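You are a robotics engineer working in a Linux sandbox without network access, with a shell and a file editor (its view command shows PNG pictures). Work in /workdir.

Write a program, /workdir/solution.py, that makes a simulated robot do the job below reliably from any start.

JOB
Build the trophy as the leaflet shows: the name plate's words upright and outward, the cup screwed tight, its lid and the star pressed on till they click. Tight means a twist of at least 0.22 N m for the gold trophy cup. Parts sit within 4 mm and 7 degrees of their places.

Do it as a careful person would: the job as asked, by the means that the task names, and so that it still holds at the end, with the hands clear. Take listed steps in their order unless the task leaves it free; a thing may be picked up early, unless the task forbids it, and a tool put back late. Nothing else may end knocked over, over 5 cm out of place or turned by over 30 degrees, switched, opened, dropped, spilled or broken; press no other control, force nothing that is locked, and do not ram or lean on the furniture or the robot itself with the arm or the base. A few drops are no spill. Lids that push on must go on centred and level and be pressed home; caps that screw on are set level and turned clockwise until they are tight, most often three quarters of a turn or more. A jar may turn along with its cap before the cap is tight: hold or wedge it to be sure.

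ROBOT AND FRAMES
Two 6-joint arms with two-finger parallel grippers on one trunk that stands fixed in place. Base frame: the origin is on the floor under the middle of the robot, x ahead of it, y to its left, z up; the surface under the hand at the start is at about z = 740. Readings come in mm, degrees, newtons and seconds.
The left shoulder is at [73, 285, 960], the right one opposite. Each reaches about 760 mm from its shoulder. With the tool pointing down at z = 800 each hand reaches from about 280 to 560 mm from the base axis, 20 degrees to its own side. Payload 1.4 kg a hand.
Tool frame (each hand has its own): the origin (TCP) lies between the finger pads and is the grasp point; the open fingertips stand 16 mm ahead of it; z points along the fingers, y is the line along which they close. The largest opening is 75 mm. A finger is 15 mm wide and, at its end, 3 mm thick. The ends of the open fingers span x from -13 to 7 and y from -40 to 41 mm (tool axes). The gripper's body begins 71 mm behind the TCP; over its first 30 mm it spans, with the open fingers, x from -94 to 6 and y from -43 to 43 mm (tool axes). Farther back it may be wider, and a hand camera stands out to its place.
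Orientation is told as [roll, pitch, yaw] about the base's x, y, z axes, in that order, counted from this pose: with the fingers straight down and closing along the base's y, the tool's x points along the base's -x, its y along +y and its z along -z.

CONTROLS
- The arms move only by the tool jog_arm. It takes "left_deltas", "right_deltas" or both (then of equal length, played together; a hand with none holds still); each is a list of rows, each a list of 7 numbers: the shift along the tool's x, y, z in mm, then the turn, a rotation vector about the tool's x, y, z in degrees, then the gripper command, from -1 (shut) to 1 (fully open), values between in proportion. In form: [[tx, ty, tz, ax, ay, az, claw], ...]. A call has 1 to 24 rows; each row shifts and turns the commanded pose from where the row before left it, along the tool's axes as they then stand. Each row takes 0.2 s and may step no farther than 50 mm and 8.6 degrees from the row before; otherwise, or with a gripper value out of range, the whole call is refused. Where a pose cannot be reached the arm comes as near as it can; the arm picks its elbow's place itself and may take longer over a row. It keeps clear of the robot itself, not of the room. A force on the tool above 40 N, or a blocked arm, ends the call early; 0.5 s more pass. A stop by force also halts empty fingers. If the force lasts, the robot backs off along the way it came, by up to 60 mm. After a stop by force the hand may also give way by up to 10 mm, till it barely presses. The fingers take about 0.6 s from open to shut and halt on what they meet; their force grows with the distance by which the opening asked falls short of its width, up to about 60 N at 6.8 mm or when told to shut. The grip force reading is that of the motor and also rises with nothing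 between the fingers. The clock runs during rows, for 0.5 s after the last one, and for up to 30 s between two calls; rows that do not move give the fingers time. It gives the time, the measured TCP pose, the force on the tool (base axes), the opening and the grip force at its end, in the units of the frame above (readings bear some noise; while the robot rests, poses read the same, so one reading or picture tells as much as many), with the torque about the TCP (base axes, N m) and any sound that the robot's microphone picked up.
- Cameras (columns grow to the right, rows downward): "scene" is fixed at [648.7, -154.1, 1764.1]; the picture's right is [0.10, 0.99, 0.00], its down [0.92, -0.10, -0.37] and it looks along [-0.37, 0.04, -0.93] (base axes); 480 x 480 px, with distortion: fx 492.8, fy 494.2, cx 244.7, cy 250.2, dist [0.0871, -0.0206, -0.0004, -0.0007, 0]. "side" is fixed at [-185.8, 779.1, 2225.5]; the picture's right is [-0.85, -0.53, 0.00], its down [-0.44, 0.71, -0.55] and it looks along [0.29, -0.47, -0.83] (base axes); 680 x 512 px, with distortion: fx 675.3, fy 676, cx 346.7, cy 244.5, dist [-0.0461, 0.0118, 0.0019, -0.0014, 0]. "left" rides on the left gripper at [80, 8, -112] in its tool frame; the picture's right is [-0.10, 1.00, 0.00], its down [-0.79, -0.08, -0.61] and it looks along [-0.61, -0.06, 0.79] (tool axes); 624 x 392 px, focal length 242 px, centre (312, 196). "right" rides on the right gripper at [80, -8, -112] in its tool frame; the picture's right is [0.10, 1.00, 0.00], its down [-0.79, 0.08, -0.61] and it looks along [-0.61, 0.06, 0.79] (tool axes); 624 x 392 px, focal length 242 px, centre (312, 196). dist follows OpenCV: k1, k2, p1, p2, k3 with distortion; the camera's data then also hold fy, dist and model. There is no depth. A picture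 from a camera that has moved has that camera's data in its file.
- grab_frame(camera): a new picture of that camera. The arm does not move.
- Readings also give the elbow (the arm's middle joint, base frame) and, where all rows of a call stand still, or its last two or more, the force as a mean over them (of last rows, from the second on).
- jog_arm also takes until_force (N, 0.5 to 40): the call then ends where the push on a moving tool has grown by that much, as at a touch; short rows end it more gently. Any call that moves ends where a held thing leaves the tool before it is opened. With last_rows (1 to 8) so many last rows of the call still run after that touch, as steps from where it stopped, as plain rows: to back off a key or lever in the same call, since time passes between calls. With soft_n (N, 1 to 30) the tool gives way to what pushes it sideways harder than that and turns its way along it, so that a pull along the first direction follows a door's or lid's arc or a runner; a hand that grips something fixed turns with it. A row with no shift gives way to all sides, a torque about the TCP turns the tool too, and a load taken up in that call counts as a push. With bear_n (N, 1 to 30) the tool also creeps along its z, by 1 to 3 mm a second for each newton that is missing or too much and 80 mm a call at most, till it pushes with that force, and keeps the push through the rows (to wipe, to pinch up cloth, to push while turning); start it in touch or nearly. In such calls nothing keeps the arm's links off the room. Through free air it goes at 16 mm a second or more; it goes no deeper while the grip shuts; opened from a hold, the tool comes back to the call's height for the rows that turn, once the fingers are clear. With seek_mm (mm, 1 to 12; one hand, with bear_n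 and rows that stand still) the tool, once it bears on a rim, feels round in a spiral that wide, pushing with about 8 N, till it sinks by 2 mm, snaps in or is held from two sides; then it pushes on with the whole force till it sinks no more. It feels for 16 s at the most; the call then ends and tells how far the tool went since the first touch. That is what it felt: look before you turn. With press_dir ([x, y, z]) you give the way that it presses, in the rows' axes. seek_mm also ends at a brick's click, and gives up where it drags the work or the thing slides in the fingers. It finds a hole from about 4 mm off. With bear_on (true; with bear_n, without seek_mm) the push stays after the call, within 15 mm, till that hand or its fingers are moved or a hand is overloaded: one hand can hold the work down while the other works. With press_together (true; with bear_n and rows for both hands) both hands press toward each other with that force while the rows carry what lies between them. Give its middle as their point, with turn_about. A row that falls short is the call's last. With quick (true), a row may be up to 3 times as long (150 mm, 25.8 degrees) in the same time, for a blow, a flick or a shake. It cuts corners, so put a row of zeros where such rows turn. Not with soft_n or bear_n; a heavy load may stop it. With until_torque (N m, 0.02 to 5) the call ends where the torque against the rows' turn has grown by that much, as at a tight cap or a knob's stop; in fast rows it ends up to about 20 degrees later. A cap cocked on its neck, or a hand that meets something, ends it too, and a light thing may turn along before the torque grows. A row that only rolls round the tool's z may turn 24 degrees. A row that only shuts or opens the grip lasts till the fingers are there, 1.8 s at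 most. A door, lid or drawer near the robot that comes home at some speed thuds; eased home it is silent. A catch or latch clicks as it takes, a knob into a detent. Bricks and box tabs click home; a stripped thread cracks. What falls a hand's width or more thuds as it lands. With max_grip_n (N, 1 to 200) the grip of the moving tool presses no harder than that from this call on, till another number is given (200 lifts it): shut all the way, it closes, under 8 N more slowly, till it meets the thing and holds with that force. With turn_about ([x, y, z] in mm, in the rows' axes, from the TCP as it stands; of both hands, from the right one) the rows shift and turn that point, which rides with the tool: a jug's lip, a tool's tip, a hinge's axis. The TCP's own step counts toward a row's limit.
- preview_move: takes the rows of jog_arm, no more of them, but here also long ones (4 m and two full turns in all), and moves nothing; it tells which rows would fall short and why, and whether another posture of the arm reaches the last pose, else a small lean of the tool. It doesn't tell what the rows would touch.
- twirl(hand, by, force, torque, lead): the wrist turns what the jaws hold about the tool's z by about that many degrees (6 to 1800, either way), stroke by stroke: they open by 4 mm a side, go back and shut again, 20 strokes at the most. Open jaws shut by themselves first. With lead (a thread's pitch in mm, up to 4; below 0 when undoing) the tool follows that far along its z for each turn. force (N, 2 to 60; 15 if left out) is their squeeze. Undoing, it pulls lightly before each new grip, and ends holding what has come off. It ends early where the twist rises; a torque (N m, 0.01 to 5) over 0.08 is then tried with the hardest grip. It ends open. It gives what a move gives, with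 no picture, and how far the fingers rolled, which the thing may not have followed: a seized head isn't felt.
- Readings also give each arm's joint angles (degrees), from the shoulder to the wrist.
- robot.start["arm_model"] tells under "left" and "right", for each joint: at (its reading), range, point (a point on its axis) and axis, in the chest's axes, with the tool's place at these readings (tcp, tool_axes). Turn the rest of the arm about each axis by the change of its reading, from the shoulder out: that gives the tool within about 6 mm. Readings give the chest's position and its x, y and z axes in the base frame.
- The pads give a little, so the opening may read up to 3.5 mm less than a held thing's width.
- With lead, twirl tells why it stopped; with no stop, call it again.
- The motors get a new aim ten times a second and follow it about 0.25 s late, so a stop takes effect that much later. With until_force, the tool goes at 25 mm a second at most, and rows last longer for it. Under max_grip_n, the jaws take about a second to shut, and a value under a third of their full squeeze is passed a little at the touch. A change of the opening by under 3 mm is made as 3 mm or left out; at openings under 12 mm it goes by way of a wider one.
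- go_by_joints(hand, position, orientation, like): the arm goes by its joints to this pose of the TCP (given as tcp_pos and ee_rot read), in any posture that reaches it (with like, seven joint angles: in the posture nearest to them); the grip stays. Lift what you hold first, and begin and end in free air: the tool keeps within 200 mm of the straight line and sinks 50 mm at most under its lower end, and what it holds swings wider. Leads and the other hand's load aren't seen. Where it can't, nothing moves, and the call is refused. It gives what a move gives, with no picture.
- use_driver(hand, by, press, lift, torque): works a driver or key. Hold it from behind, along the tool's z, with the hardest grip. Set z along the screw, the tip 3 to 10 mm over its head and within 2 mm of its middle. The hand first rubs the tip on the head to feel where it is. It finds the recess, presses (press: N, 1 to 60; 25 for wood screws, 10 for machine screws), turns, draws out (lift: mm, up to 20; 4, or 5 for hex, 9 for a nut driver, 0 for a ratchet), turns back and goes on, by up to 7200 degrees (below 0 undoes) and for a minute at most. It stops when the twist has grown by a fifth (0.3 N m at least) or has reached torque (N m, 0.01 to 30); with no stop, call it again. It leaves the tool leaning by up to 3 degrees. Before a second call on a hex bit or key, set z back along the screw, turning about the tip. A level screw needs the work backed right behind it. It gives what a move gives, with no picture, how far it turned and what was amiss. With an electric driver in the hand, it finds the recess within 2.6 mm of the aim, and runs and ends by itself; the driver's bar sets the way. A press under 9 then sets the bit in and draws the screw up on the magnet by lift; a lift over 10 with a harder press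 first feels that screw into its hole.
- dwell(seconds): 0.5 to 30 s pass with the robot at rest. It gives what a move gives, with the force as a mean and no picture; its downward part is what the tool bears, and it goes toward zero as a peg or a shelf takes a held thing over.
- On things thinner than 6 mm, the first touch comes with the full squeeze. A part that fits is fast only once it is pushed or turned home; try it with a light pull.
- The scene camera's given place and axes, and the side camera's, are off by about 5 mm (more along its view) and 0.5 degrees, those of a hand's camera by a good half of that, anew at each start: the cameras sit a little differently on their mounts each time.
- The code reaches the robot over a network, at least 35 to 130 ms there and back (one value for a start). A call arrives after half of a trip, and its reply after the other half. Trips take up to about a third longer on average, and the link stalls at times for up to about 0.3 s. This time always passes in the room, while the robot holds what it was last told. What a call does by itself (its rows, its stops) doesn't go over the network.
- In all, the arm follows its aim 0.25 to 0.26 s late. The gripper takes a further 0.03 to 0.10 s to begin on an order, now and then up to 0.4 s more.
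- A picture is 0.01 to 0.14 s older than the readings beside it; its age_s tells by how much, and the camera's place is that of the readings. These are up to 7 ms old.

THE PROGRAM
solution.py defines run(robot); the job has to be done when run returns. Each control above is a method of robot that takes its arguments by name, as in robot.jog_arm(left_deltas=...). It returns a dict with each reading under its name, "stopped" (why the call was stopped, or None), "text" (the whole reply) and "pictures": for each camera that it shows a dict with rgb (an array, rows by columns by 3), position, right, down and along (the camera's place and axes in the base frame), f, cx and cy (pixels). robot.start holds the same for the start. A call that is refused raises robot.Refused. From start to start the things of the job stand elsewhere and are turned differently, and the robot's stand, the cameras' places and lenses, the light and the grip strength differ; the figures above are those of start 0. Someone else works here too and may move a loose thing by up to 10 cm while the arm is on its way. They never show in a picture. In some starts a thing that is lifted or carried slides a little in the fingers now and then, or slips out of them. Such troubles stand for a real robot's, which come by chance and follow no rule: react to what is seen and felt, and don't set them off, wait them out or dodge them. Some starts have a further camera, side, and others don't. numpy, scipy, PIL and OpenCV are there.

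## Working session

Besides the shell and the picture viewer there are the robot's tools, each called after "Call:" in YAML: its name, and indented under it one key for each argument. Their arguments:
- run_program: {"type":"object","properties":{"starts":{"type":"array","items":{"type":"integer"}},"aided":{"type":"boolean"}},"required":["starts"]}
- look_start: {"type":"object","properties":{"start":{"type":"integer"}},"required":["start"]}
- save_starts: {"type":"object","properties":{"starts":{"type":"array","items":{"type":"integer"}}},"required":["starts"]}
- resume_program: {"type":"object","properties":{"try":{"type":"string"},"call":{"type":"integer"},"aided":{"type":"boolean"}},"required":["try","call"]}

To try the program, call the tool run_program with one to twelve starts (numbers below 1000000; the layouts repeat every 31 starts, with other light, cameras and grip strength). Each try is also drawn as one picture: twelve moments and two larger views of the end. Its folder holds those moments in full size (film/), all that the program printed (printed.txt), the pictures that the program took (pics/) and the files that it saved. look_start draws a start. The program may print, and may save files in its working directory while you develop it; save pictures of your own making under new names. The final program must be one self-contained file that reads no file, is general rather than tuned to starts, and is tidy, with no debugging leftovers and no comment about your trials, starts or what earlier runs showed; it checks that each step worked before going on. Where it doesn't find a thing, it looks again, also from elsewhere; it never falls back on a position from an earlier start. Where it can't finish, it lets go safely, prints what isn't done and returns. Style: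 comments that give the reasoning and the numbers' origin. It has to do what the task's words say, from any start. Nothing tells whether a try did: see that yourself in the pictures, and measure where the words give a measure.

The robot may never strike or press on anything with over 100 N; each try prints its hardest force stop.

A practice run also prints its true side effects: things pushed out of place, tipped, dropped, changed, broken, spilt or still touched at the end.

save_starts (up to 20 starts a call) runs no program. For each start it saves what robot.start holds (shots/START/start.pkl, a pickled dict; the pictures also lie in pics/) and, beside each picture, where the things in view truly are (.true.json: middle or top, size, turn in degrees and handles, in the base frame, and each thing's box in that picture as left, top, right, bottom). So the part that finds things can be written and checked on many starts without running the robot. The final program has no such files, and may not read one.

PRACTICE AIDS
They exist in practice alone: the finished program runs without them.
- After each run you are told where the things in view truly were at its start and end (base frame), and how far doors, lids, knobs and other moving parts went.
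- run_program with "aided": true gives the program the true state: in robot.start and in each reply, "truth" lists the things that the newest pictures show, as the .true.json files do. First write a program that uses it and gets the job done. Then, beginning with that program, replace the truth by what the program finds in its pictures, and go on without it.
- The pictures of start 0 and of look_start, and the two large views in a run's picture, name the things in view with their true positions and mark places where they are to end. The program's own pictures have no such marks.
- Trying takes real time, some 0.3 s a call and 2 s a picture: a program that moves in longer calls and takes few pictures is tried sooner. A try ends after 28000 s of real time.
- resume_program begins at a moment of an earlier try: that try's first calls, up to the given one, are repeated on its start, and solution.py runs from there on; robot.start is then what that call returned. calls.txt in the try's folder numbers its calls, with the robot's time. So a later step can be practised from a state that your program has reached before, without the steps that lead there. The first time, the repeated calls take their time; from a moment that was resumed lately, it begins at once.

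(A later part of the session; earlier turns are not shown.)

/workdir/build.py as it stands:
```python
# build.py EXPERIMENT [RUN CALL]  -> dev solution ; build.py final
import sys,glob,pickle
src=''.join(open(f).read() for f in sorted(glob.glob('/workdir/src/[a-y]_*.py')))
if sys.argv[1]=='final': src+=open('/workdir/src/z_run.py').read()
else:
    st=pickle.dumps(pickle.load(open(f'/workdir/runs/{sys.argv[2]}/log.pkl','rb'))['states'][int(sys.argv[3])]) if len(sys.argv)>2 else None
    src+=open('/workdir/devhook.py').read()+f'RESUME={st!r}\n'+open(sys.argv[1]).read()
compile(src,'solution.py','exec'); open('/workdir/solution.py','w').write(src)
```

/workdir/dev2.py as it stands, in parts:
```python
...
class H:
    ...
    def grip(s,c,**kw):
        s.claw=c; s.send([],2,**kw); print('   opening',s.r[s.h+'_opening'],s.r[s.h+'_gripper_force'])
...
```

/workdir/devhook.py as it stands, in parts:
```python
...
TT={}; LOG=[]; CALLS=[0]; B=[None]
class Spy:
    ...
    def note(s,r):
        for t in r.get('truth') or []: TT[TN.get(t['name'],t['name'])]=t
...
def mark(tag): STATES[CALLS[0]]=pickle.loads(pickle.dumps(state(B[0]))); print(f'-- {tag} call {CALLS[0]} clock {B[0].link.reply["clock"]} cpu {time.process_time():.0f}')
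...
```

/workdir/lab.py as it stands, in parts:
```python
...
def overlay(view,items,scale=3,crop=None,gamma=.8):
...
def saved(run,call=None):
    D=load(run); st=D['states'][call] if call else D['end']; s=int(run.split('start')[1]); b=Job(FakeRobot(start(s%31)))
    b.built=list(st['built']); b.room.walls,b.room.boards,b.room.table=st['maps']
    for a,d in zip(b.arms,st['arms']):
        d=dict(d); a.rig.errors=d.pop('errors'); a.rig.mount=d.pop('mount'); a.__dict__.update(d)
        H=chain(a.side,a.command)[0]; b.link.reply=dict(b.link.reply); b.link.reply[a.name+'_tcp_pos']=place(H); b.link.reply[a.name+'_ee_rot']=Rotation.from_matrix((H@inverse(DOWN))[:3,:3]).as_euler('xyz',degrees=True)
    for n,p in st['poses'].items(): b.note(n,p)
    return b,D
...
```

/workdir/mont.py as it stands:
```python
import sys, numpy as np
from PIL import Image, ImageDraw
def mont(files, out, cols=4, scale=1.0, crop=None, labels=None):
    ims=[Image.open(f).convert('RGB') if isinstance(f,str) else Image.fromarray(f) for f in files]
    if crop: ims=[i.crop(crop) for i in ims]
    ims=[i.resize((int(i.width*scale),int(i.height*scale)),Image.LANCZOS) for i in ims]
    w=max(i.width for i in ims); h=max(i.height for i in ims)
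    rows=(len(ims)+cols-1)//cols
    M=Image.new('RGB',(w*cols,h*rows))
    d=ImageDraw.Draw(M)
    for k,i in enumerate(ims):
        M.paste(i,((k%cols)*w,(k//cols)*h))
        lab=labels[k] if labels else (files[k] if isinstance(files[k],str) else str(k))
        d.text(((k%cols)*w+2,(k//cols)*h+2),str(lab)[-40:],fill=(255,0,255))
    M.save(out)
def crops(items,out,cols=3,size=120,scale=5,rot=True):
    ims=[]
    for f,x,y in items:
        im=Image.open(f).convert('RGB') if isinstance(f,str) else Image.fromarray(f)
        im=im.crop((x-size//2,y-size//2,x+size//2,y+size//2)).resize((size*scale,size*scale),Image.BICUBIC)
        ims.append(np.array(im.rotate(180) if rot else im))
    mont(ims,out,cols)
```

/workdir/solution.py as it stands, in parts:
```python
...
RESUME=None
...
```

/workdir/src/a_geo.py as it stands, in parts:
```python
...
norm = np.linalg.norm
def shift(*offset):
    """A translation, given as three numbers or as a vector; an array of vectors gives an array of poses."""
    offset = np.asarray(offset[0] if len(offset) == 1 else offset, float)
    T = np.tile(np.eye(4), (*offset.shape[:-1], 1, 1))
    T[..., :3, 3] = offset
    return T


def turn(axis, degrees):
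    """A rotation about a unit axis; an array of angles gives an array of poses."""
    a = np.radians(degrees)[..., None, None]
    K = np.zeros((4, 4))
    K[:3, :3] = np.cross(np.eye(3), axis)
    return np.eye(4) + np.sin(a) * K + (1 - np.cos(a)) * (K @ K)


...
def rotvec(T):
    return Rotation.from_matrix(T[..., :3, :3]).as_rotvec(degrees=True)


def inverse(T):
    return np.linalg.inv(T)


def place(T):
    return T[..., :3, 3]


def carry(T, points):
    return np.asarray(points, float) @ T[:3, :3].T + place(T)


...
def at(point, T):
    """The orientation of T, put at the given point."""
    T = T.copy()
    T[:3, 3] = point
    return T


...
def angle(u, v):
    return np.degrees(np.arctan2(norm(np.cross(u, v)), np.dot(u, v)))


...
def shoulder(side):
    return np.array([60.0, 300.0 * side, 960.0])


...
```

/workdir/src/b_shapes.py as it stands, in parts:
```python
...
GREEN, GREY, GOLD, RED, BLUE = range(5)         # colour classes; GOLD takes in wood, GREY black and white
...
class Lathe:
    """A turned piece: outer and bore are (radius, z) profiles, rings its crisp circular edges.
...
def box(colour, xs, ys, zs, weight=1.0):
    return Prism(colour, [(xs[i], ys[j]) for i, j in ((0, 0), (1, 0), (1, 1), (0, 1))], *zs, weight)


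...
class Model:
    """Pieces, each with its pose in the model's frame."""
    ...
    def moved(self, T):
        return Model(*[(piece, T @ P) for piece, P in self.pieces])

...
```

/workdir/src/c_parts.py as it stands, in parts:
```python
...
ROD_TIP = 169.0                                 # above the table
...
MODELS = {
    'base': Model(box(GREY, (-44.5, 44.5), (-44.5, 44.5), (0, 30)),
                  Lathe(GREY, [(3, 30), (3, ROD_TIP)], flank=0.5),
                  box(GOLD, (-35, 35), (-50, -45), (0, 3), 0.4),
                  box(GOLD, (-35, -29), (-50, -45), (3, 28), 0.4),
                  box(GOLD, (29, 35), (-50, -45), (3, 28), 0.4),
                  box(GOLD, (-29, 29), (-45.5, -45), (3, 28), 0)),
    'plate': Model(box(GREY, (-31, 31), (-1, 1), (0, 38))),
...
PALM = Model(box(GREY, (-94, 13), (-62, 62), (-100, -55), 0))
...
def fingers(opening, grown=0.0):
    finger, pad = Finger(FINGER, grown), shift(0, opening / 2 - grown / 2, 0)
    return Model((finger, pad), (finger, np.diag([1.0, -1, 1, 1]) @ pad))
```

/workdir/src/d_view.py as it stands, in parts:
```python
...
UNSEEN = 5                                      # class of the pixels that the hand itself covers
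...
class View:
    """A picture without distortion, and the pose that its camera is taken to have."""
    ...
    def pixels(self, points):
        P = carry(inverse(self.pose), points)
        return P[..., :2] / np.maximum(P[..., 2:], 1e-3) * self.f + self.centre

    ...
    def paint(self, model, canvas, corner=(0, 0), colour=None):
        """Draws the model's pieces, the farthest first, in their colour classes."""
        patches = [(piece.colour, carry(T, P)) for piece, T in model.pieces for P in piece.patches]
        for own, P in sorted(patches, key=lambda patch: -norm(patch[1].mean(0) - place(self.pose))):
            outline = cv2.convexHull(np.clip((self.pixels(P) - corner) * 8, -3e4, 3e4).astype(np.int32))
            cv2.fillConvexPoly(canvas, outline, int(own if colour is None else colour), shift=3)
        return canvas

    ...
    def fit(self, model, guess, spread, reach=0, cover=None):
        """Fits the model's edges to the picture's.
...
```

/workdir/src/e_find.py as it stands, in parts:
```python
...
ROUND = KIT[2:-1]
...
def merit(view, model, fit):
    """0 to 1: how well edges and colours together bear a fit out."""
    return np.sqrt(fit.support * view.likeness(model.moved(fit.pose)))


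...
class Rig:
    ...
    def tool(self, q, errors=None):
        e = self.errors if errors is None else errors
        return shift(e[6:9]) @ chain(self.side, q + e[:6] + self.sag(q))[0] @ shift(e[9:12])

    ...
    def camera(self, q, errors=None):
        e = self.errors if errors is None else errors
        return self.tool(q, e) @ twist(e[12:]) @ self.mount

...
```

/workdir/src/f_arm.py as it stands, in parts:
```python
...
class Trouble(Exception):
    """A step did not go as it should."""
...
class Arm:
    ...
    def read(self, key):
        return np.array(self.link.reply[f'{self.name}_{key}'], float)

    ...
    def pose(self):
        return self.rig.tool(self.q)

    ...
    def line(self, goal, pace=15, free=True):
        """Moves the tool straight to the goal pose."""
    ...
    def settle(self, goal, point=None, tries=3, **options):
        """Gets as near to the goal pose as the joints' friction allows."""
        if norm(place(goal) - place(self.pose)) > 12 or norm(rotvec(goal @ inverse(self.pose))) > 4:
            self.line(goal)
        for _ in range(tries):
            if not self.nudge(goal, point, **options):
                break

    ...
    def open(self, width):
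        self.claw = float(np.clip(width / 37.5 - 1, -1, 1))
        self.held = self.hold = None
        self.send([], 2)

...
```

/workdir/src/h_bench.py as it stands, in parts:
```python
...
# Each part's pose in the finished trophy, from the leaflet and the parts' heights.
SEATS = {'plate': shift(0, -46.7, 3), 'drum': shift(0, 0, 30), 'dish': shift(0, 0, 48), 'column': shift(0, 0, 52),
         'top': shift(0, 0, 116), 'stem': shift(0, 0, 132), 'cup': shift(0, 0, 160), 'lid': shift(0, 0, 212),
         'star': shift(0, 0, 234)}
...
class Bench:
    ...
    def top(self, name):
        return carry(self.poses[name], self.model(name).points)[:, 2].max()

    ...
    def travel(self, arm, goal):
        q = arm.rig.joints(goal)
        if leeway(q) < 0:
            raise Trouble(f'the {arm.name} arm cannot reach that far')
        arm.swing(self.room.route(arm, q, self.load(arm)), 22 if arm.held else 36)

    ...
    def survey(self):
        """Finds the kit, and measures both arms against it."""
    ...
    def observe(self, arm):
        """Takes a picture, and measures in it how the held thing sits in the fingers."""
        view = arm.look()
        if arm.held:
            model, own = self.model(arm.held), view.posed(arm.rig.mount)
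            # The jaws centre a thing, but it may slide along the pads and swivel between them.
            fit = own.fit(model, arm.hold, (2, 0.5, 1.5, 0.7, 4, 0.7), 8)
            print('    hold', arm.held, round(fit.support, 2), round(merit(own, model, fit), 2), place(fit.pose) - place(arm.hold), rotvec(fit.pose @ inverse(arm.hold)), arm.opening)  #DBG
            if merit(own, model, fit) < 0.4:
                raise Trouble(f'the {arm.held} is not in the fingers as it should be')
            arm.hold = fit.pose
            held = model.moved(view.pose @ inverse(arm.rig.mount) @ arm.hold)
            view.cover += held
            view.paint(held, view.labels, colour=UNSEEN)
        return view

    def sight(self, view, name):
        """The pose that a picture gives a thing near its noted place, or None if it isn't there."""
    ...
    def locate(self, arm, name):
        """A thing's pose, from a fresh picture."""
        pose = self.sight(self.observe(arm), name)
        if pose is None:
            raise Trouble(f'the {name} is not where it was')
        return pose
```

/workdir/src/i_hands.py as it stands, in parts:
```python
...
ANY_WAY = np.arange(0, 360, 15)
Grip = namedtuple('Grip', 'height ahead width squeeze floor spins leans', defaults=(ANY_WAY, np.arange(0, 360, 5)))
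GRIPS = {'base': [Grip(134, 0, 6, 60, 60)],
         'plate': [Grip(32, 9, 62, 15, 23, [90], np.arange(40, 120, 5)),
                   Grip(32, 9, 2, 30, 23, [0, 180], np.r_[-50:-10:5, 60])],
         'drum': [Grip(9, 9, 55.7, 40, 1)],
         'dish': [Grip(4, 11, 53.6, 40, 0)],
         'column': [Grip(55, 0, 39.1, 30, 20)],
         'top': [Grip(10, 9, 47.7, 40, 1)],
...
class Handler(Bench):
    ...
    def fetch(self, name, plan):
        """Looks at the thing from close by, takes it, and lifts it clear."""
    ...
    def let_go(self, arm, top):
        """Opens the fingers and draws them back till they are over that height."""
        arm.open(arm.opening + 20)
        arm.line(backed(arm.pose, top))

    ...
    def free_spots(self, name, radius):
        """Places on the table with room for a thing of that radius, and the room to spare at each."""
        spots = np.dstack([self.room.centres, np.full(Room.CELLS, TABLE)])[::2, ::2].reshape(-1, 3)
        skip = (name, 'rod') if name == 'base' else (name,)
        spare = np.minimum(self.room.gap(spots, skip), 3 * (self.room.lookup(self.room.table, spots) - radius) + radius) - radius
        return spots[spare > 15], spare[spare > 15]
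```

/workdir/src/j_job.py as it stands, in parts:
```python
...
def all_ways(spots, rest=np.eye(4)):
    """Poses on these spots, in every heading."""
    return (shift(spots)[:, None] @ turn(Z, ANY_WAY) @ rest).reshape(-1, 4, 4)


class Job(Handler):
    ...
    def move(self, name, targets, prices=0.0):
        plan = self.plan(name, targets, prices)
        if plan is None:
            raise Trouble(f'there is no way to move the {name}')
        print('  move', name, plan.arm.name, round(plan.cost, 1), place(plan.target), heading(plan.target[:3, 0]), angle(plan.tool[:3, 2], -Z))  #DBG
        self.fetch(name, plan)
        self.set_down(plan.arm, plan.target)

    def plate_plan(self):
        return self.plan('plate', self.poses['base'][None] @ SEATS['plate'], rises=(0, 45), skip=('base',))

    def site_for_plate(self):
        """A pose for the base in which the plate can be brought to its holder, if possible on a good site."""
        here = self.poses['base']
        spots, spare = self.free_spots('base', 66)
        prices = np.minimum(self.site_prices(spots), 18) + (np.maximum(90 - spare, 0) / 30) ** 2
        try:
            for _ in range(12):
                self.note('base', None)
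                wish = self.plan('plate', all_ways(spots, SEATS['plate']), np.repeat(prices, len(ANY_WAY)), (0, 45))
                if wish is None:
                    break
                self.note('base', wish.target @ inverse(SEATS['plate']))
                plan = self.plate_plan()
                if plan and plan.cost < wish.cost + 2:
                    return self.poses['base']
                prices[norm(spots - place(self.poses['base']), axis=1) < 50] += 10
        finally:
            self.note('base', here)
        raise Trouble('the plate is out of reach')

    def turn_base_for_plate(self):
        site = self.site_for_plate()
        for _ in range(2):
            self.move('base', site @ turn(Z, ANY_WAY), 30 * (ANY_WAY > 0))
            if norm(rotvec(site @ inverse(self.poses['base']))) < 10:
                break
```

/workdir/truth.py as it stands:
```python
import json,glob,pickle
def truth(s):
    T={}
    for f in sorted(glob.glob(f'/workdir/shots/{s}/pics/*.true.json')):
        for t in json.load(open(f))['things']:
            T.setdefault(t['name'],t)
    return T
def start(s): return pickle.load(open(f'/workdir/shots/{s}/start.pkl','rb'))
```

```bash
cd /workdir && python - <<'E'
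def sub(f,a,b,n=1):
    s=open(f).read(); assert a in s,(f,a); open(f,'w').write(s.replace(a,b,n))
f='src/j_job.py'
sub(f,'''                self.note('base', wish.target @ inverse(SEATS['plate']))
                plan = self.plate_plan()
                if plan and plan.cost < wish.cost + 2:
                    return self.poses['base']
                prices[norm(spots - place(self.poses['base']), axis=1) < 50] += 10
''','''                site = wish.target @ inverse(SEATS['plate'])
                self.note('base', site)
                fitting = self.plate_plan()
                self.note('base', here)
                moving = self.plan('base', site @ turn(Z, ANY_WAY))
                if fitting and moving and fitting.cost < wish.cost + 2 and moving.cost < 4 + patience:
                    return site
                prices[norm(spots - place(site), axis=1) < 70] += 5
''')
sub(f,"for _ in range(12):\n                self.note('base', None)","for patience in range(20):\n                self.note('base', None)")
E
cat >> devhook.py <<'E'
def tr(b,*names):
    b.link.robot.grab_frame(camera='scene')
    print('  truth',' | '.join(f"{n} {TT[n]['centre']} y{TT[n]['yaw']:.0f} t{TT[n].get('tilt')}" for n in names if n in TT))
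E
cat > x2.py <<'E'
def experiment(b):
    if not RESUME: b.survey(); mark('survey')
    b.turn_base_for_plate(); mark('base'); tr(b,'base')
    plan=b.plate_plan(); arm=plan.arm; print(arm.name,plan.cost,plan.grip.width,angle(plan.tool[:3,2],-Z))
    b.fetch('plate',plan); mark('plate'); tr(b,'plate','stand')
    b.travel(arm,shift(45*Z)@b.poses['base']@SEATS['plate']@inverse(arm.hold))
    base=b.locate(arm,'base'); mark('hover'); tr(b,'plate','base')
    arm.settle(shift(33*Z)@base@SEATS['plate']@inverse(arm.hold)); base=b.locate(arm,'base'); tr(b,'plate','base')
E
python build.py x2.py
```

```text
(no output)
```

Call:
run_program:
  starts: [3,4,8]
  aided: true

```text
start 3: the program ran to its end; ended at 230 s after 119 calls; force stops 0; side effects: tr plate is still touched; picture: runs/029_start3/film.png
truly, at the start (base frame, mm): trophy base middle [511.0, 77.0, 824.0], turned 71.0 degrees; silver name plate middle [656.0, 66.0, 763.0], turned -67.0 degrees; white marble drum middle [535.0, -41.0, 749.0], turned 146.0 degrees; gold column dish middle [569.0, -242.0, 746.0], turned -12.0 degrees; blue column middle [426.0, 220.0, 775.0], turned 158.0 degrees; silver column top middle [546.0, -432.0, 748.0], turned -72.0 degrees; gold cup stem middle [417.0, 288.0, 754.0], turned 175.0 degrees; gold trophy cup middle [409.0, -118.0, 769.0], turned 80.0 degrees; gold cup lid middle [653.0, -246.0, 755.0], turned 17.0 degrees; red star middle [501.0, 229.0, 746.0], turned -135.0 degrees
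truly, at the end (base frame, mm): trophy base middle [409.0, -318.0, 824.0], turned -150.0 degrees; silver name plate middle [387.0, -279.0, 794.0], turned -149.0 degrees; white marble drum middle [535.0, -41.0, 749.0], turned 146.0 degrees; gold column dish middle [569.0, -242.0, 746.0], turned -12.0 degrees; blue column middle [426.0, 220.0, 775.0], turned 158.0 degrees; silver column top middle [546.0, -432.0, 748.0], turned -72.0 degrees; gold cup stem middle [417.0, 288.0, 754.0], turned 175.0 degrees; gold trophy cup middle [409.0, -118.0, 769.0], turned 80.0 degrees; gold cup lid middle [653.0, -246.0, 755.0], turned 17.0 degrees; red star middle [501.0, 229.0, 746.0], turned -135.0 degrees; parts stand middle [664.0, 44.0, 747.0], turned -67.0 degrees
-- survey call 55 clock 97.4 cpu 45
  move base right 31.4 [ 420. -320.  740.] 29.999999999999996 29.999999999999993
    sight base 0.84 0.7 [-0.13 -0.08 -1.01] [ 0.05  0.08 -0.05]
    shut base 5.2 [-0.22 -1.25 -0.12] [-0.42  0.25 -1.07]
    hold base 0.45 0.5 [-1.74 -0.74  2.73] [-0.41 -3.59 -0.03] 5.2
    hold base 0.43 0.49 [-0.25 -0.72  1.92] [ 0.88 -1.94  1.63] 5.2
    sight base 0.81 0.67 [-3.84  5.34 -1.48] [-0.28  0.04 -0.91]
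  move base right 2.1 [ 420. -320.  740.] -149.99999999999997 5.000000000000007
    sight base 0.82 0.87 [-3.81 -0.2   0.85] [0.09 0.13 0.44]
    shut base 5.2 [ 3.65 -0.64 -1.99] [ 0.03 -1.08  0.19]
    hold base 0.53 0.67 [-4.08  1.77  6.84] [-0.48 -0.4  -0.87] 5.2
    hold base 0.6 0.71 [0.28 1.91 2.61] [-1.16  0.27  0.2 ] 5.2
    sight base 0.81 0.85 [-5.57 -1.53  1.2 ] [ 0.03  0.22 -0.27]
-- base call 96 clock 197.0 cpu 47
  truth base [409.0, -318.0, 824.0] y-150 t0
left 6.89507574616418 62 55.0
    sight plate 0.79 0.79 [ 0.55 -1.51 -0.97] [-0.1  -0.06 -0.69]
    shut plate 61.1 [ 0.53  1.14 -0.06] [-0.08  0.07 -0.07]
    hold plate 0.87 0.87 [-1.82 -0.3   1.08] [-0.14 -4.96 -0.05] 61.1
-- plate call 108 clock 216.9 cpu 48
  truth plate [654.0, 68.0, 772.0] y-67 t1 | stand [665.0, 44.0, 747.0] y-67 t0
    hold plate 0.74 0.81 [ 0.01 -0.06  0.65] [-0.   -2.49  0.14] 61.1
    sight base 0.71 0.67 [-3.28  2.07  1.25] [ 0.01  0.19 -0.05]
-- hover call 112 clock 225.6 cpu 48
  truth plate [392.0, -282.0, 815.0] y-150 t2 | base [409.0, -318.0, 824.0] y-150 t0
    hold plate 0.77 0.82 [ 0.2   0.11 -0.12] [-0.03 -0.31 -0.04] 61.1
    sight base 0.59 0.58 [ 0.32 -0.63  1.29] [-0.09  0.05 -0.06]
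  truth plate [387.0, -279.0, 794.0] y-149 t6 | base [409.0, -318.0, 824.0] y-150 t0

start 4: the program ran to its end; ended at 192 s after 96 calls; force stops 0; side effects: tr plate is still touched; picture: runs/029_start4/film.png
truly, at the start (base frame, mm): trophy base middle [280.0, -112.0, 824.0], turned -68.0 degrees; silver name plate middle [452.0, 154.0, 763.0], turned -88.0 degrees; white marble drum middle [384.0, 172.0, 749.0], turned 93.0 degrees; gold column dish middle [462.0, -328.0, 746.0], turned -117.0 degrees; blue column middle [265.0, 433.0, 775.0], turned 2.0 degrees; silver column top middle [451.0, -88.0, 748.0], turned 149.0 degrees; gold cup stem middle [216.0, 178.0, 754.0], turned -50.0 degrees; gold trophy cup middle [401.0, -167.0, 769.0], turned -88.0 degrees; gold cup lid middle [330.0, 5.0, 755.0], turned 27.0 degrees; red star middle [468.0, 3.0, 746.0], turned 60.0 degrees; parts stand middle [454.0, 129.0, 747.0], turned -88.0 degrees; leaflet middle [646.0, -21.0, 873.0], turned -88.0 degrees
truly, at the end (base frame, mm): trophy base middle [367.0, 319.0, 824.0], turned 1.0 degrees; silver name plate middle [364.0, 275.0, 798.0], turned 1.0 degrees; white marble drum middle [384.0, 172.0, 749.0], turned 93.0 degrees; gold column dish middle [462.0, -328.0, 746.0], turned -117.0 degrees; blue column middle [265.0, 433.0, 775.0], turned 2.0 degrees; silver column top middle [451.0, -88.0, 748.0], turned 149.0 degrees; gold cup stem middle [216.0, 178.0, 754.0], turned -50.0 degrees; gold trophy cup middle [401.0, -167.0, 769.0], turned -88.0 degrees; gold cup lid middle [330.0, 5.0, 755.0], turned 27.0 degrees; red star middle [468.0, 3.0, 746.0], turned 60.0 degrees; parts stand middle [452.0, 129.0, 747.0],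 turned -88.0 degrees; leaflet middle [646.0, -21.0, 873.0], turned -88.0 degrees
-- survey call 55 clock 100.6 cpu 48
  move base left 0.3 [360. 320. 740.] 0.0 9.999999999999998
    sight base 0.8 0.8 [ 1.66 -0.75  1.74] [-0.02  0.07  0.03]
    shut base 4.9 [-0.68 -1.71 -1.55] [-0.25  0.56 -0.  ]
    hold base 0.53 0.58 [1.18 3.33 1.95] [0.12 0.9  1.01] 4.9
    hold base 0.59 0.6 [ 0.12  0.07 -0.06] [0.17 0.5  0.1 ] 4.9
    sight base 0.84 0.8 [-1.84 -3.62 -0.7 ] [0.08 0.18 0.98]
-- base call 75 clock 164.9 cpu 50
  truth base [367.0, 319.0, 824.0] y1 t0
left 3.1899119016883963 2 20.0
    sight plate 0.71 0.7 [ 0.02 -1.89  0.76] [ 0.03 -0.23 -0.3 ]
    shut plate 1.7 [-1.42  1.92 -3.03] [ 0.3   0.27 -0.21]
    hold plate 0.89 0.62 [-1.11  1.3   0.41] [ 1.07 -0.74  1.54] 1.7
-- plate call 87 clock 181.8 cpu 50
  truth plate [451.0, 155.0, 776.0] y-88 t1 | stand [452.0, 129.0, 747.0] y-88 t0
    hold plate 0.95 0.57 [-0.49  0.1   0.07] [ 0.73 -0.55 -0.41] 1.7
    sight base 0.75 0.72 [ 0.07 -0.54  2.68] [ 0.25  0.37 -0.03]
-- hover call 90 clock 187.2 cpu 51
  truth plate [365.0, 277.0, 806.0] y2 t1 | base [367.0, 319.0, 824.0] y1 t0
    hold plate 0.94 0.55 [-0.01  0.1   0.09] [ 0.2  -0.51 -0.28] 1.7
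    sight base 0.75 0.74 [ 0.06 -0.47  2.27] [ 0.27  0.49 -0.08]
  truth plate [364.0, 275.0, 798.0] y1 t3 | base [367.0, 319.0, 824.0] y1 t0

start 8: the program ran to its end; ended at 207 s after 101 calls; force stops 0; side effects: tr plate is still touched; picture: runs/029_start8/film.png
truly, at the start (base frame, mm): trophy base middle [316.0, -122.0, 824.0], turned 13.0 degrees; silver name plate middle [580.0, 2.0, 763.0], turned -71.0 degrees; white marble drum middle [336.0, 79.0, 749.0], turned 4.0 degrees; gold column dish middle [489.0, -349.0, 746.0], turned -119.0 degrees; blue column middle [456.0, 321.0, 775.0], turned 109.0 degrees; silver column top middle [361.0, -422.0, 748.0], turned -136.0 degrees; gold cup stem middle [448.0, -67.0, 754.0], turned 97.0 degrees; gold trophy cup middle [464.0, -247.0, 769.0], turned 40.0 degrees; gold cup lid middle [614.0, -383.0, 755.0], turned -8.0 degrees; red star middle [567.0, -265.0, 746.0], turned -158.0 degrees; parts stand middle [589.0, -21.0, 747.0], turned -71.0 degrees
truly, at the end (base frame, mm): trophy base middle [308.0, -162.0, 824.0], turned -149.0 degrees; silver name plate middle [285.0, -126.0, 796.0], turned -148.0 degrees; white marble drum middle [336.0, 79.0, 749.0], turned 4.0 degrees; gold column dish middle [489.0, -349.0, 746.0], turned -119.0 degrees; blue column middle [456.0, 321.0, 775.0], turned 109.0 degrees; silver column top middle [361.0, -422.0, 748.0], turned -136.0 degrees; gold cup stem middle [448.0, -67.0, 754.0], turned 97.0 degrees; gold trophy cup middle [464.0, -247.0, 769.0], turned 40.0 degrees; gold cup lid middle [614.0, -383.0, 755.0], turned -8.0 degrees; red star middle [567.0, -265.0, 746.0], turned -158.0 degrees; parts stand middle [589.0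, -21.0, 747.0], turned -71.0 degrees
-- survey call 55 clock 103.3 cpu 45
  move base right 1.6 [ 300. -160.  740.] -149.99999999999997 5.00000000000001
    sight base 0.77 0.81 [ 2.65  4.03 -0.24] [-0.01  0.   -0.17]
    shut base 5.0 [-2.68 -0.42 -1.89] [-0.26  0.25 -0.08]
    hold base 0.5 0.63 [-2.01 -3.37  2.57] [ 0.76 -0.63  1.53] 5.0
    hold base 0.54 0.67 [-0.04  0.92  4.86] [-1.12  0.6  -0.29] 5.0
    sight base 0.79 0.84 [-3.14 -5.04  1.38] [-0.09  0.13  1.59]
-- base call 77 clock 172.2 cpu 47
  truth base [308.0, -162.0, 824.0] y-149 t0
left 5.469133208734828 62 40.0
    sight plate 0.87 0.82 [-2.1  -2.97 -2.87] [-0.09 -0.   -0.7 ]
    shut plate 61.4 [-0.76 -0.11  1.08] [ 0.16  0.3  -0.19]
    hold plate 0.8 0.66 [-1.02 -0.71  0.55] [-0.   -0.48  0.19] 61.4
-- plate call 90 clock 193.3 cpu 47
  truth plate [580.0, 3.0, 778.0] y-71 t2 | stand [589.0, -21.0, 747.0] y-71 t0
    hold plate 0.84 0.46 [ 0.16 -0.1  -0.53] [-0.29 -2.13 -0.08] 61.4
    sight base 0.62 0.62 [0.62 2.51 0.94] [-0.11  0.14  0.39]
-- hover call 94 clock 201.6 cpu 47
  truth plate [279.0, -122.0, 805.0] y-149 t1 | base [308.0, -162.0, 824.0] y-149 t0
    hold plate 0.87 0.45 [-0.05  0.02  0.12] [-0.26 -0.2  -0.17] 61.4
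    sight base 0.64 0.61 [0.39 0.41 0.81] [-0.07  0.2   0.2 ]
  truth plate [285.0, -126.0, 796.0] y-148 t1 | base [308.0, -162.0, 824.0] y-149 t0
```

```bash
cd /workdir && cat >> lab.py <<'E'
def lview(b,e):
    """View of a log entry, posed by the run's final calibration"""
    arm=next(a for a in b.arms if a.name==e['cam']); v=View(e['g']['pictures'][e['cam']],arm.table_hue); v.reading=e['q']; v.pose=arm.rig.camera(e['q'])
    v.cover=(fingers(e['r'][arm.name+'_opening'],1)+PALM).moved(v.pose@inverse(arm.rig.mount)); v.paint(v.cover,v.labels,colour=UNSEEN); v.tool=v.pose@inverse(arm.rig.mount); v.arm=arm
    return v
def hands(D): return [e for e in D['log'] if e['cam']!='scene']
E
export OMP_NUM_THREADS=1 OPENBLAS_NUM_THREADS=1; cat > tmp/t4.py <<'E'
exec(open('/workdir/lab.py').read())
ims=[]
for s in (3,4,8):
    b,D=saved(f'029_start{s}'); e=hands(D)[-1]; v=lview(b,e); arm=v.arm
    c=v.pixels(place(b.poses['base']@SEATS['plate'])+30*Z)
    ims.append(overlay(v,[],3,(*c,80),.6)[::-1,::-1])
    ims.append(overlay(v,[(MODELS['base'],b.poses['base']),(MODELS['plate'],v.tool@arm.hold)],3,(*c,80),.6)[::-1,::-1])
mont([np.ascontiguousarray(i) for i in ims[::2]+ims[1::2]],'tmp/m.png',3)
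E
python tmp/t4.py
```

```text
(no output)
```

View /workdir/tmp/m.png

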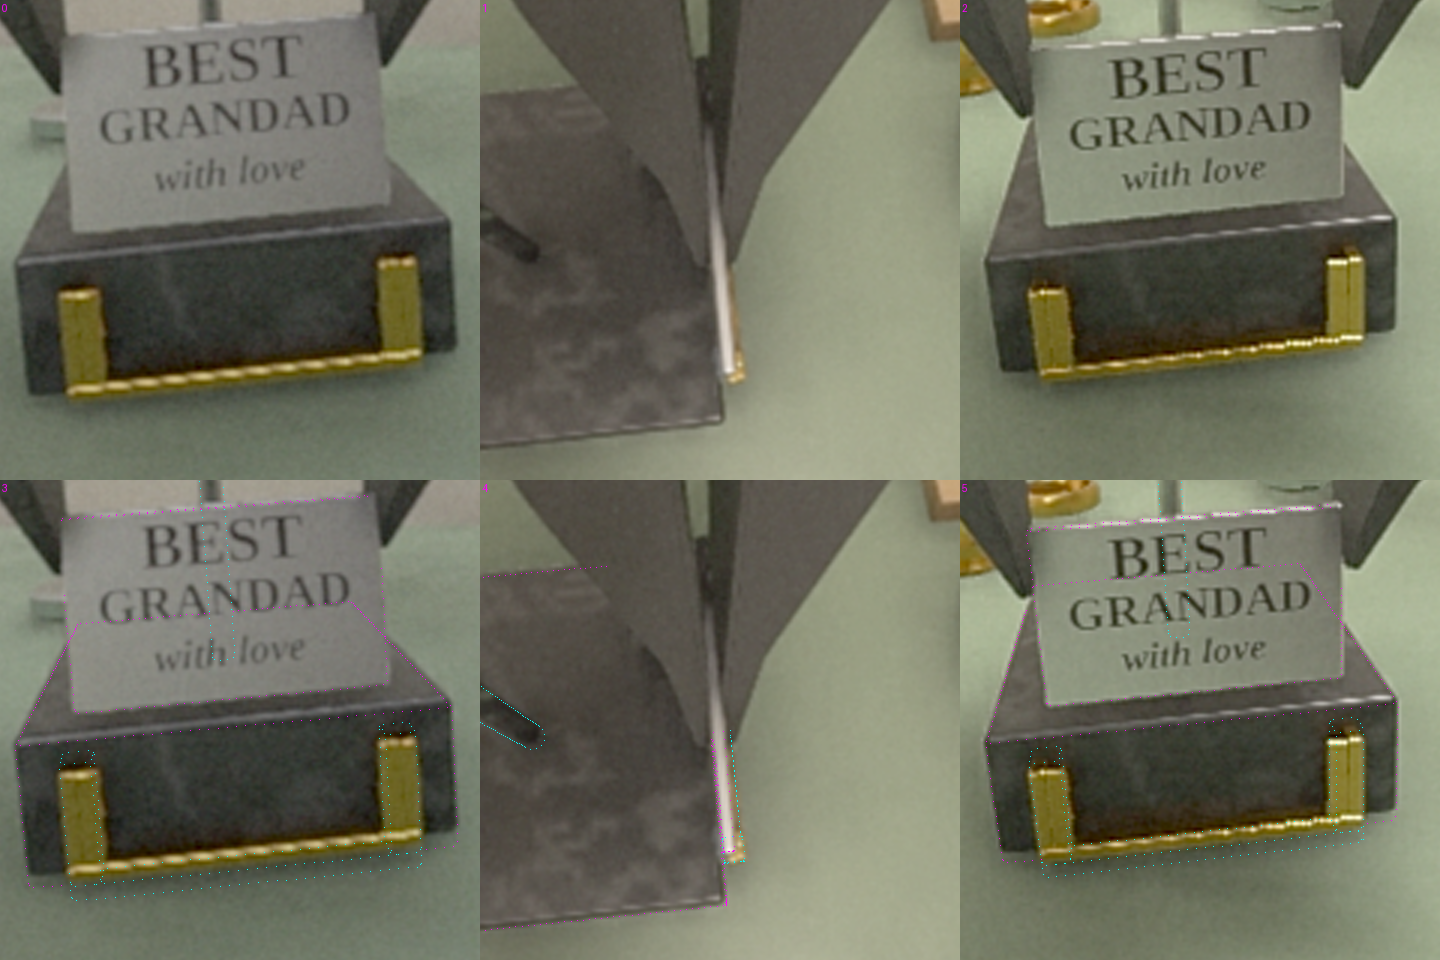

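```bash
cd /workdir && export OMP_NUM_THREADS=1 OPENBLAS_NUM_THREADS=1; cat > tmp/t4.py <<'E'
exec(open('/workdir/lab.py').read())
def rect(v,T,y,xs=(-50,50),zs=(-4,36),k=14):
    x,z=np.meshgrid(np.arange(xs[0],xs[1],1/k),np.arange(zs[1],zs[0],-1/k)); uv=v.pixels(carry(T,np.dstack([x,0*x+y,z])))
    im=cv2.remap((255*(v.rgb/255)**.6).astype(np.uint8),uv.astype(np.float32),None,cv2.INTER_CUBIC)
    for a in range(-45,46,5): im[::6,int((a-xs[0])*k)]=(255,0,255) if a%10==0 else (0,255,255)
    for a in range(0,31,5): im[int((zs[1]-a)*k),::6]=(255,0,255) if a%10==0 else (0,255,255)
    return im
ims=[]
for s,i in ((3,-1),(8,-1)):
    b,D=saved(f'029_start{s}'); e=hands(D)[i]; v=lview(b,e); arm=v.arm
    M=Model(box(GREY,(-45,45),(-45,45),(0,30)))
    f=v.fit(M,b.poses['base'],(10,10,5,1,1,5),3,MODELS['plate'].moved(v.tool@arm.hold)+Model(box(GOLD,(-36,36),(-49,-45),(0,5))).moved(b.poses['base'])); print(f.support,place(f.pose)-place(b.poses['base']),rotvec(f.pose@inverse(b.poses['base'])),carry(inverse(f.pose),place(v.pose)))
    ims.append(rect(v,f.pose,-48.5))
mont(ims,'tmp/m.png',1)
E
python tmp/t4.py
```

```text
0.7447641685968394 [ 0.81 -1.72  0.64] [-0.71  0.47  0.12] [  -6.07 -188.01   92.65]
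0.8060581348776378 [ 0.7  -1.91 -0.14] [-0.39  0.74 -0.34] [  -7.53 -184.51  117.67]
```

View /workdir/tmp/m.png

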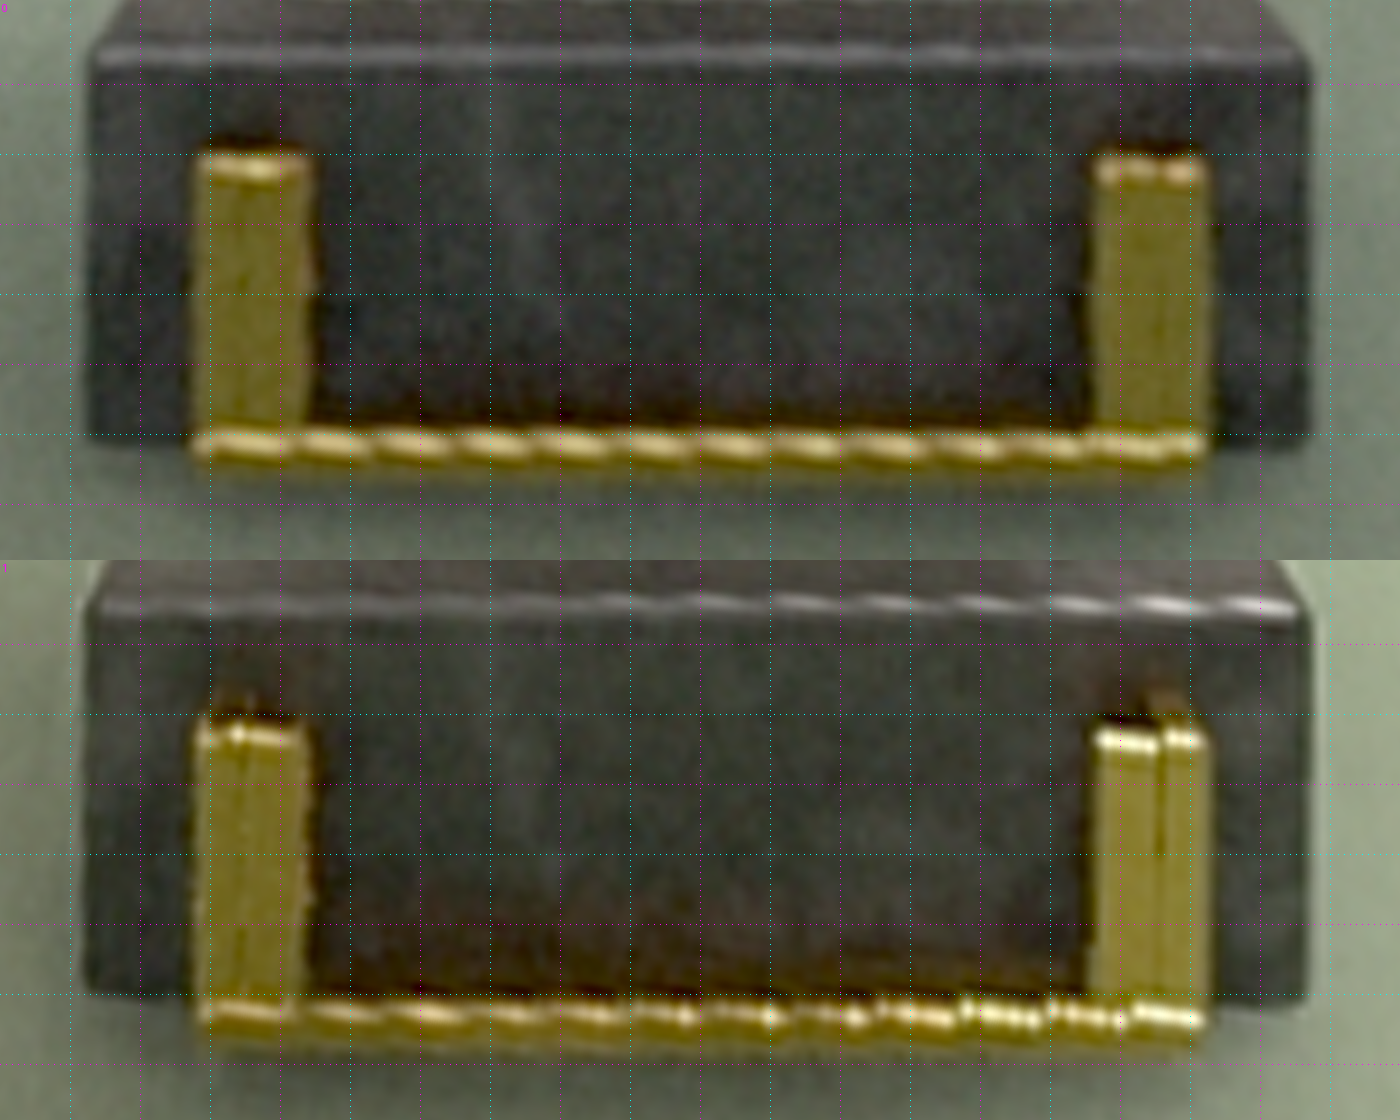

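```bash
cd /workdir && python - <<'E'
def sub(f,a,b,n=1):
    s=open(f).read(); assert a in s,(f,a); open(f,'w').write(s.replace(a,b,n))
sub('src/c_parts.py','''    'base': Model(box(GREY, (-44.5, 44.5), (-44.5, 44.5), (0, 30)),
                  Lathe(GREY, [(3, 30), (3, ROD_TIP)], flank=0.5),
                  box(GOLD, (-35, 35), (-50, -45), (0, 3), 0.4),
                  box(GOLD, (-35, -29), (-50, -45), (3, 28), 0.4),
                  box(GOLD, (29, 35), (-50, -45), (3, 28), 0.4),
                  box(GOLD, (-29, 29), (-45.5, -45), (3, 28), 0)),''','''    'base': Model(box(GREY, (-44.7, 44.7), (-44.7, 44.7), (1.5, 30)),
                  Lathe(GREY, [(3, 30), (3, ROD_TIP)], flank=0.5),
                  box(GOLD, (-35.5, 35.5), (-50, -45), (3, 5), 0.4),
                  box(GOLD, (-35.5, -28), (-50, -45), (5, 25), 0.4),
                  box(GOLD, (28, 35.5), (-50, -45), (5, 25), 0.4)),''')
f='src/h_bench.py'
sub(f,"shift(0, -46.7, 3)","shift(0, -46.6, 5)")
sub(f,"fit = own.fit(model, arm.hold, (2, 0.5, 1.5, 0.7, 4, 0.7), 8)","swivel = 2 if arm.held in ROUND else 0.4\n            fit = own.fit(model, arm.hold, (2, 0.5, 1.5, 0.5, swivel, 0.5), 8)")
f='src/i_hands.py'
sub(f,"Grip(134, 0, 6, 60, 60)","Grip(125, 0, 6, 60, 60)")
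sub(f,"Grip(55, 0, 39.1, 30, 20)","Grip(60, 0, 39.1, 30, 20)")
sub(f,"Grip(32, 9, 62, 15, 23,","Grip(33, 9, 62, 15, 27,")
sub(f,"Grip(32, 9, 2, 30, 23,","Grip(33, 9, 2, 30, 27,")
E
cat >> src/j_job.py <<'E'

    # --- Feeling a part in ---------------------------------------------------------------------

    def lead(self, arm, pose, pace=3):
        """Moves the held part straight toward that pose, which it may not get to."""
        arm.line(pose @ inverse(arm.hold), pace, free=False)

    def present(self, arm, pose):
        """Brings the held part's underside as exactly as can be to that pose, in free air."""
        arm.settle(pose @ inverse(arm.hold), place(arm.hold))

    def insert_plate(self):
        plan = self.plate_plan()
        arm = plan.arm
        self.fetch('plate', plan)
        self.travel(arm, shift(45 * Z) @ self.poses['base'] @ SEATS['plate'] @ inverse(arm.hold))
        mark('hover')  #DBG
        seat = self.locate(arm, 'base') @ SEATS['plate']
        self.present(arm, seat @ shift(0, -5, 29))
        for aside in (0, 0, 1, -1, 2, -2):
            seat = self.locate(arm, 'base') @ SEATS['plate']

            def where():
                return place(inverse(seat) @ arm.pose @ arm.hold)

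            # The block's face stands 5 mm higher than the rails: the plate's lower edge, leading by
            # two degrees, is leant against it there and then slides down it into the slot.
            self.present(arm, seat @ shift(aside, -4, 22.5) @ turn(X, 2))
            print('    before', where())  #DBG
            self.lead(arm, seat @ shift(aside, 2.5, 22.5) @ turn(X, 2), 2)
            face = where()[1] + 0.7
            print('    leant', where(), arm.force)  #DBG
            self.lead(arm, seat @ shift(aside, face, 15) @ turn(X, 1), 2)
            print('    down', where(), arm.force); tr(self, 'plate', 'base')  #DBG
            if where()[2] < 17.5:
                break
            self.present(arm, seat @ shift(0, -5, 29))
        else:
            raise Trouble('the plate does not go into its holder')
        self.lead(arm, seat @ shift(*where()[:2], 0))
        print('    home', where(), arm.force); tr(self, 'plate', 'base')  #DBG
        self.release(arm, self.top('base'))

    def release(self, arm, top):
        """Lets go of the held part on the trophy, and checks where it has come to sit."""
        name = arm.held
        self.let_go(arm, top)
        self.inspect(arm, name)
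        self.built.append(name)
        self.note('base', self.poses['base'])

    def inspect(self, arm, name):
        view, model = self.observe(arm), MODELS[name]
        whole = copy.copy(view)
        whole.cover = view.cover + model.moved(self.poses['base'] @ SEATS[name])
        base = self.sight(whole, 'base')
        seat = (self.poses['base'] if base is None else base) @ SEATS[name]
        fit = view.fit(model, seat, (0.7, 0.7, 4, 0.5, 0.5, 0.5), 6, self.model('base').moved(seat @ inverse(SEATS[name])))
        print('    inspect', name, round(fit.support, 2), round(merit(view, model, fit), 2), place(inverse(seat) @ fit.pose)); tr(self, name, 'base')  #DBG

    def find_hole(self, arm, entry, depth):
        """Taps the held part down lightly here and there round the entry pose, till it sinks in."""
        def tap(aim):
            self.present(arm, shift(*aim, 5) @ entry)
            before = place(arm.pose @ arm.hold) - place(entry)  #DBG
            self.lead(arm, shift(*aim, level - depth) @ entry, 2.5)
            print('    tap', aim, before, place(arm.pose @ arm.hold) - place(entry), arm.force)  #DBG
            return place(arm.pose @ arm.hold) - place(entry)

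        # A first tap beside the hole tells the height at which the part is stopped.
        level = 0.0
        level = tap(5 * arm.pose[:2, 1])[2]
        grid = np.moveaxis(np.mgrid[-5:5.01:0.25, -5:5.01:0.25], 0, -1)
        odds = (1 + (norm(grid, axis=2) / 2) ** 2) ** -2
        for _ in range(20):
            touch = tap(grid[np.unravel_index(cv2.GaussianBlur(odds, (0, 0), 2).argmax(), odds.shape)])
            if touch[2] < level - 2.3:
                return shift(*touch[:2], level) @ entry
            level = max(level, touch[2] - 0.5)
            odds *= 1 - 0.65 * np.exp(-(norm(grid - touch[:2], axis=2) / 1.1) ** 2)
        raise Trouble(f'the {arm.held} does not go in')

    def bring(self, name, height, lean):
        """Fetches a round part, by way of a nearer spot if need be, and holds it over the trophy."""
        for _ in range(3):
            entries = all_ways(place(self.poses['base'])[None] + height * Z)
            plan = self.plan(name, entries, rises=(0, 25, -10), skip=('base', 'rod'), lean=lean)
            if plan:
                break
            self.relay(name)
        else:
            raise Trouble(f'the {name} cannot be brought to the trophy')
        arm = plan.arm
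        print('  bring', name, arm.name, round(plan.cost, 1), angle(plan.tool[:3, 2], -Z))  #DBG
        self.fetch(name, plan)
        self.travel(arm, shift(25 * Z) @ plan.target @ inverse(arm.hold))
        base = self.locate(arm, 'base')
        self.present(arm, at(carry(base, (height + 10) * Z), plan.target))
        return arm, at(carry(self.locate(arm, 'base'), height * Z), plan.target)

    def relay(self, name):
        """Moves a part to where the arm at the trophy has it at hand."""
        near = min(self.arms, key=lambda arm: norm(place(self.poses['base']) - shoulder(arm.side)))
        spots, spare = self.free_spots(name, 32)
        prices = ((norm((spots - shoulder(near.side))[:, :2], axis=1) - 400) / 50) ** 2 + (np.maximum(80 - spare, 0) / 20) ** 2
        self.move(name, all_ways(spots), np.repeat(prices, len(ANY_WAY)))

    def thread(self, name):
        arm, entry = self.bring(name, ROD_TIP, 25)
        mark('over ' + name)  #DBG
        if name != 'column':
            entry = self.find_hole(arm, entry, 5)
        # Down the rod to the seat, or till the rod's tip is 8 mm from the palm.
        tool = entry @ inverse(arm.hold)
        way = min(ROD_TIP - SEATS[name][2, 3], (carry(inverse(tool), place(entry))[2] + 63) / -tool[2, 2])
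        if name == 'column':
            self.lead(arm, shift((14 - way) * Z) @ entry, 8)
            entry = at(carry(self.locate(arm, 'base'), ROD_TIP * Z), entry)
            self.present(arm, shift((12 - way) * Z) @ entry)
        self.lead(arm, shift(-way * Z) @ entry, 6)
        print('    lowered', way, place(arm.pose @ arm.hold) - place(entry), arm.force)  #DBG
        self.release(arm, self.top('base'))
E
cat > x3.py <<'E'
def experiment(b):
    if not RESUME: b.survey(); mark('survey')
    b.turn_base_for_plate(); mark('base')
    b.insert_plate(); mark('plate')
    for n in ('drum','dish','column','top','stem'):
        b.thread(n); mark(n)
E
python build.py x3.py
```

```text
(no output)
```

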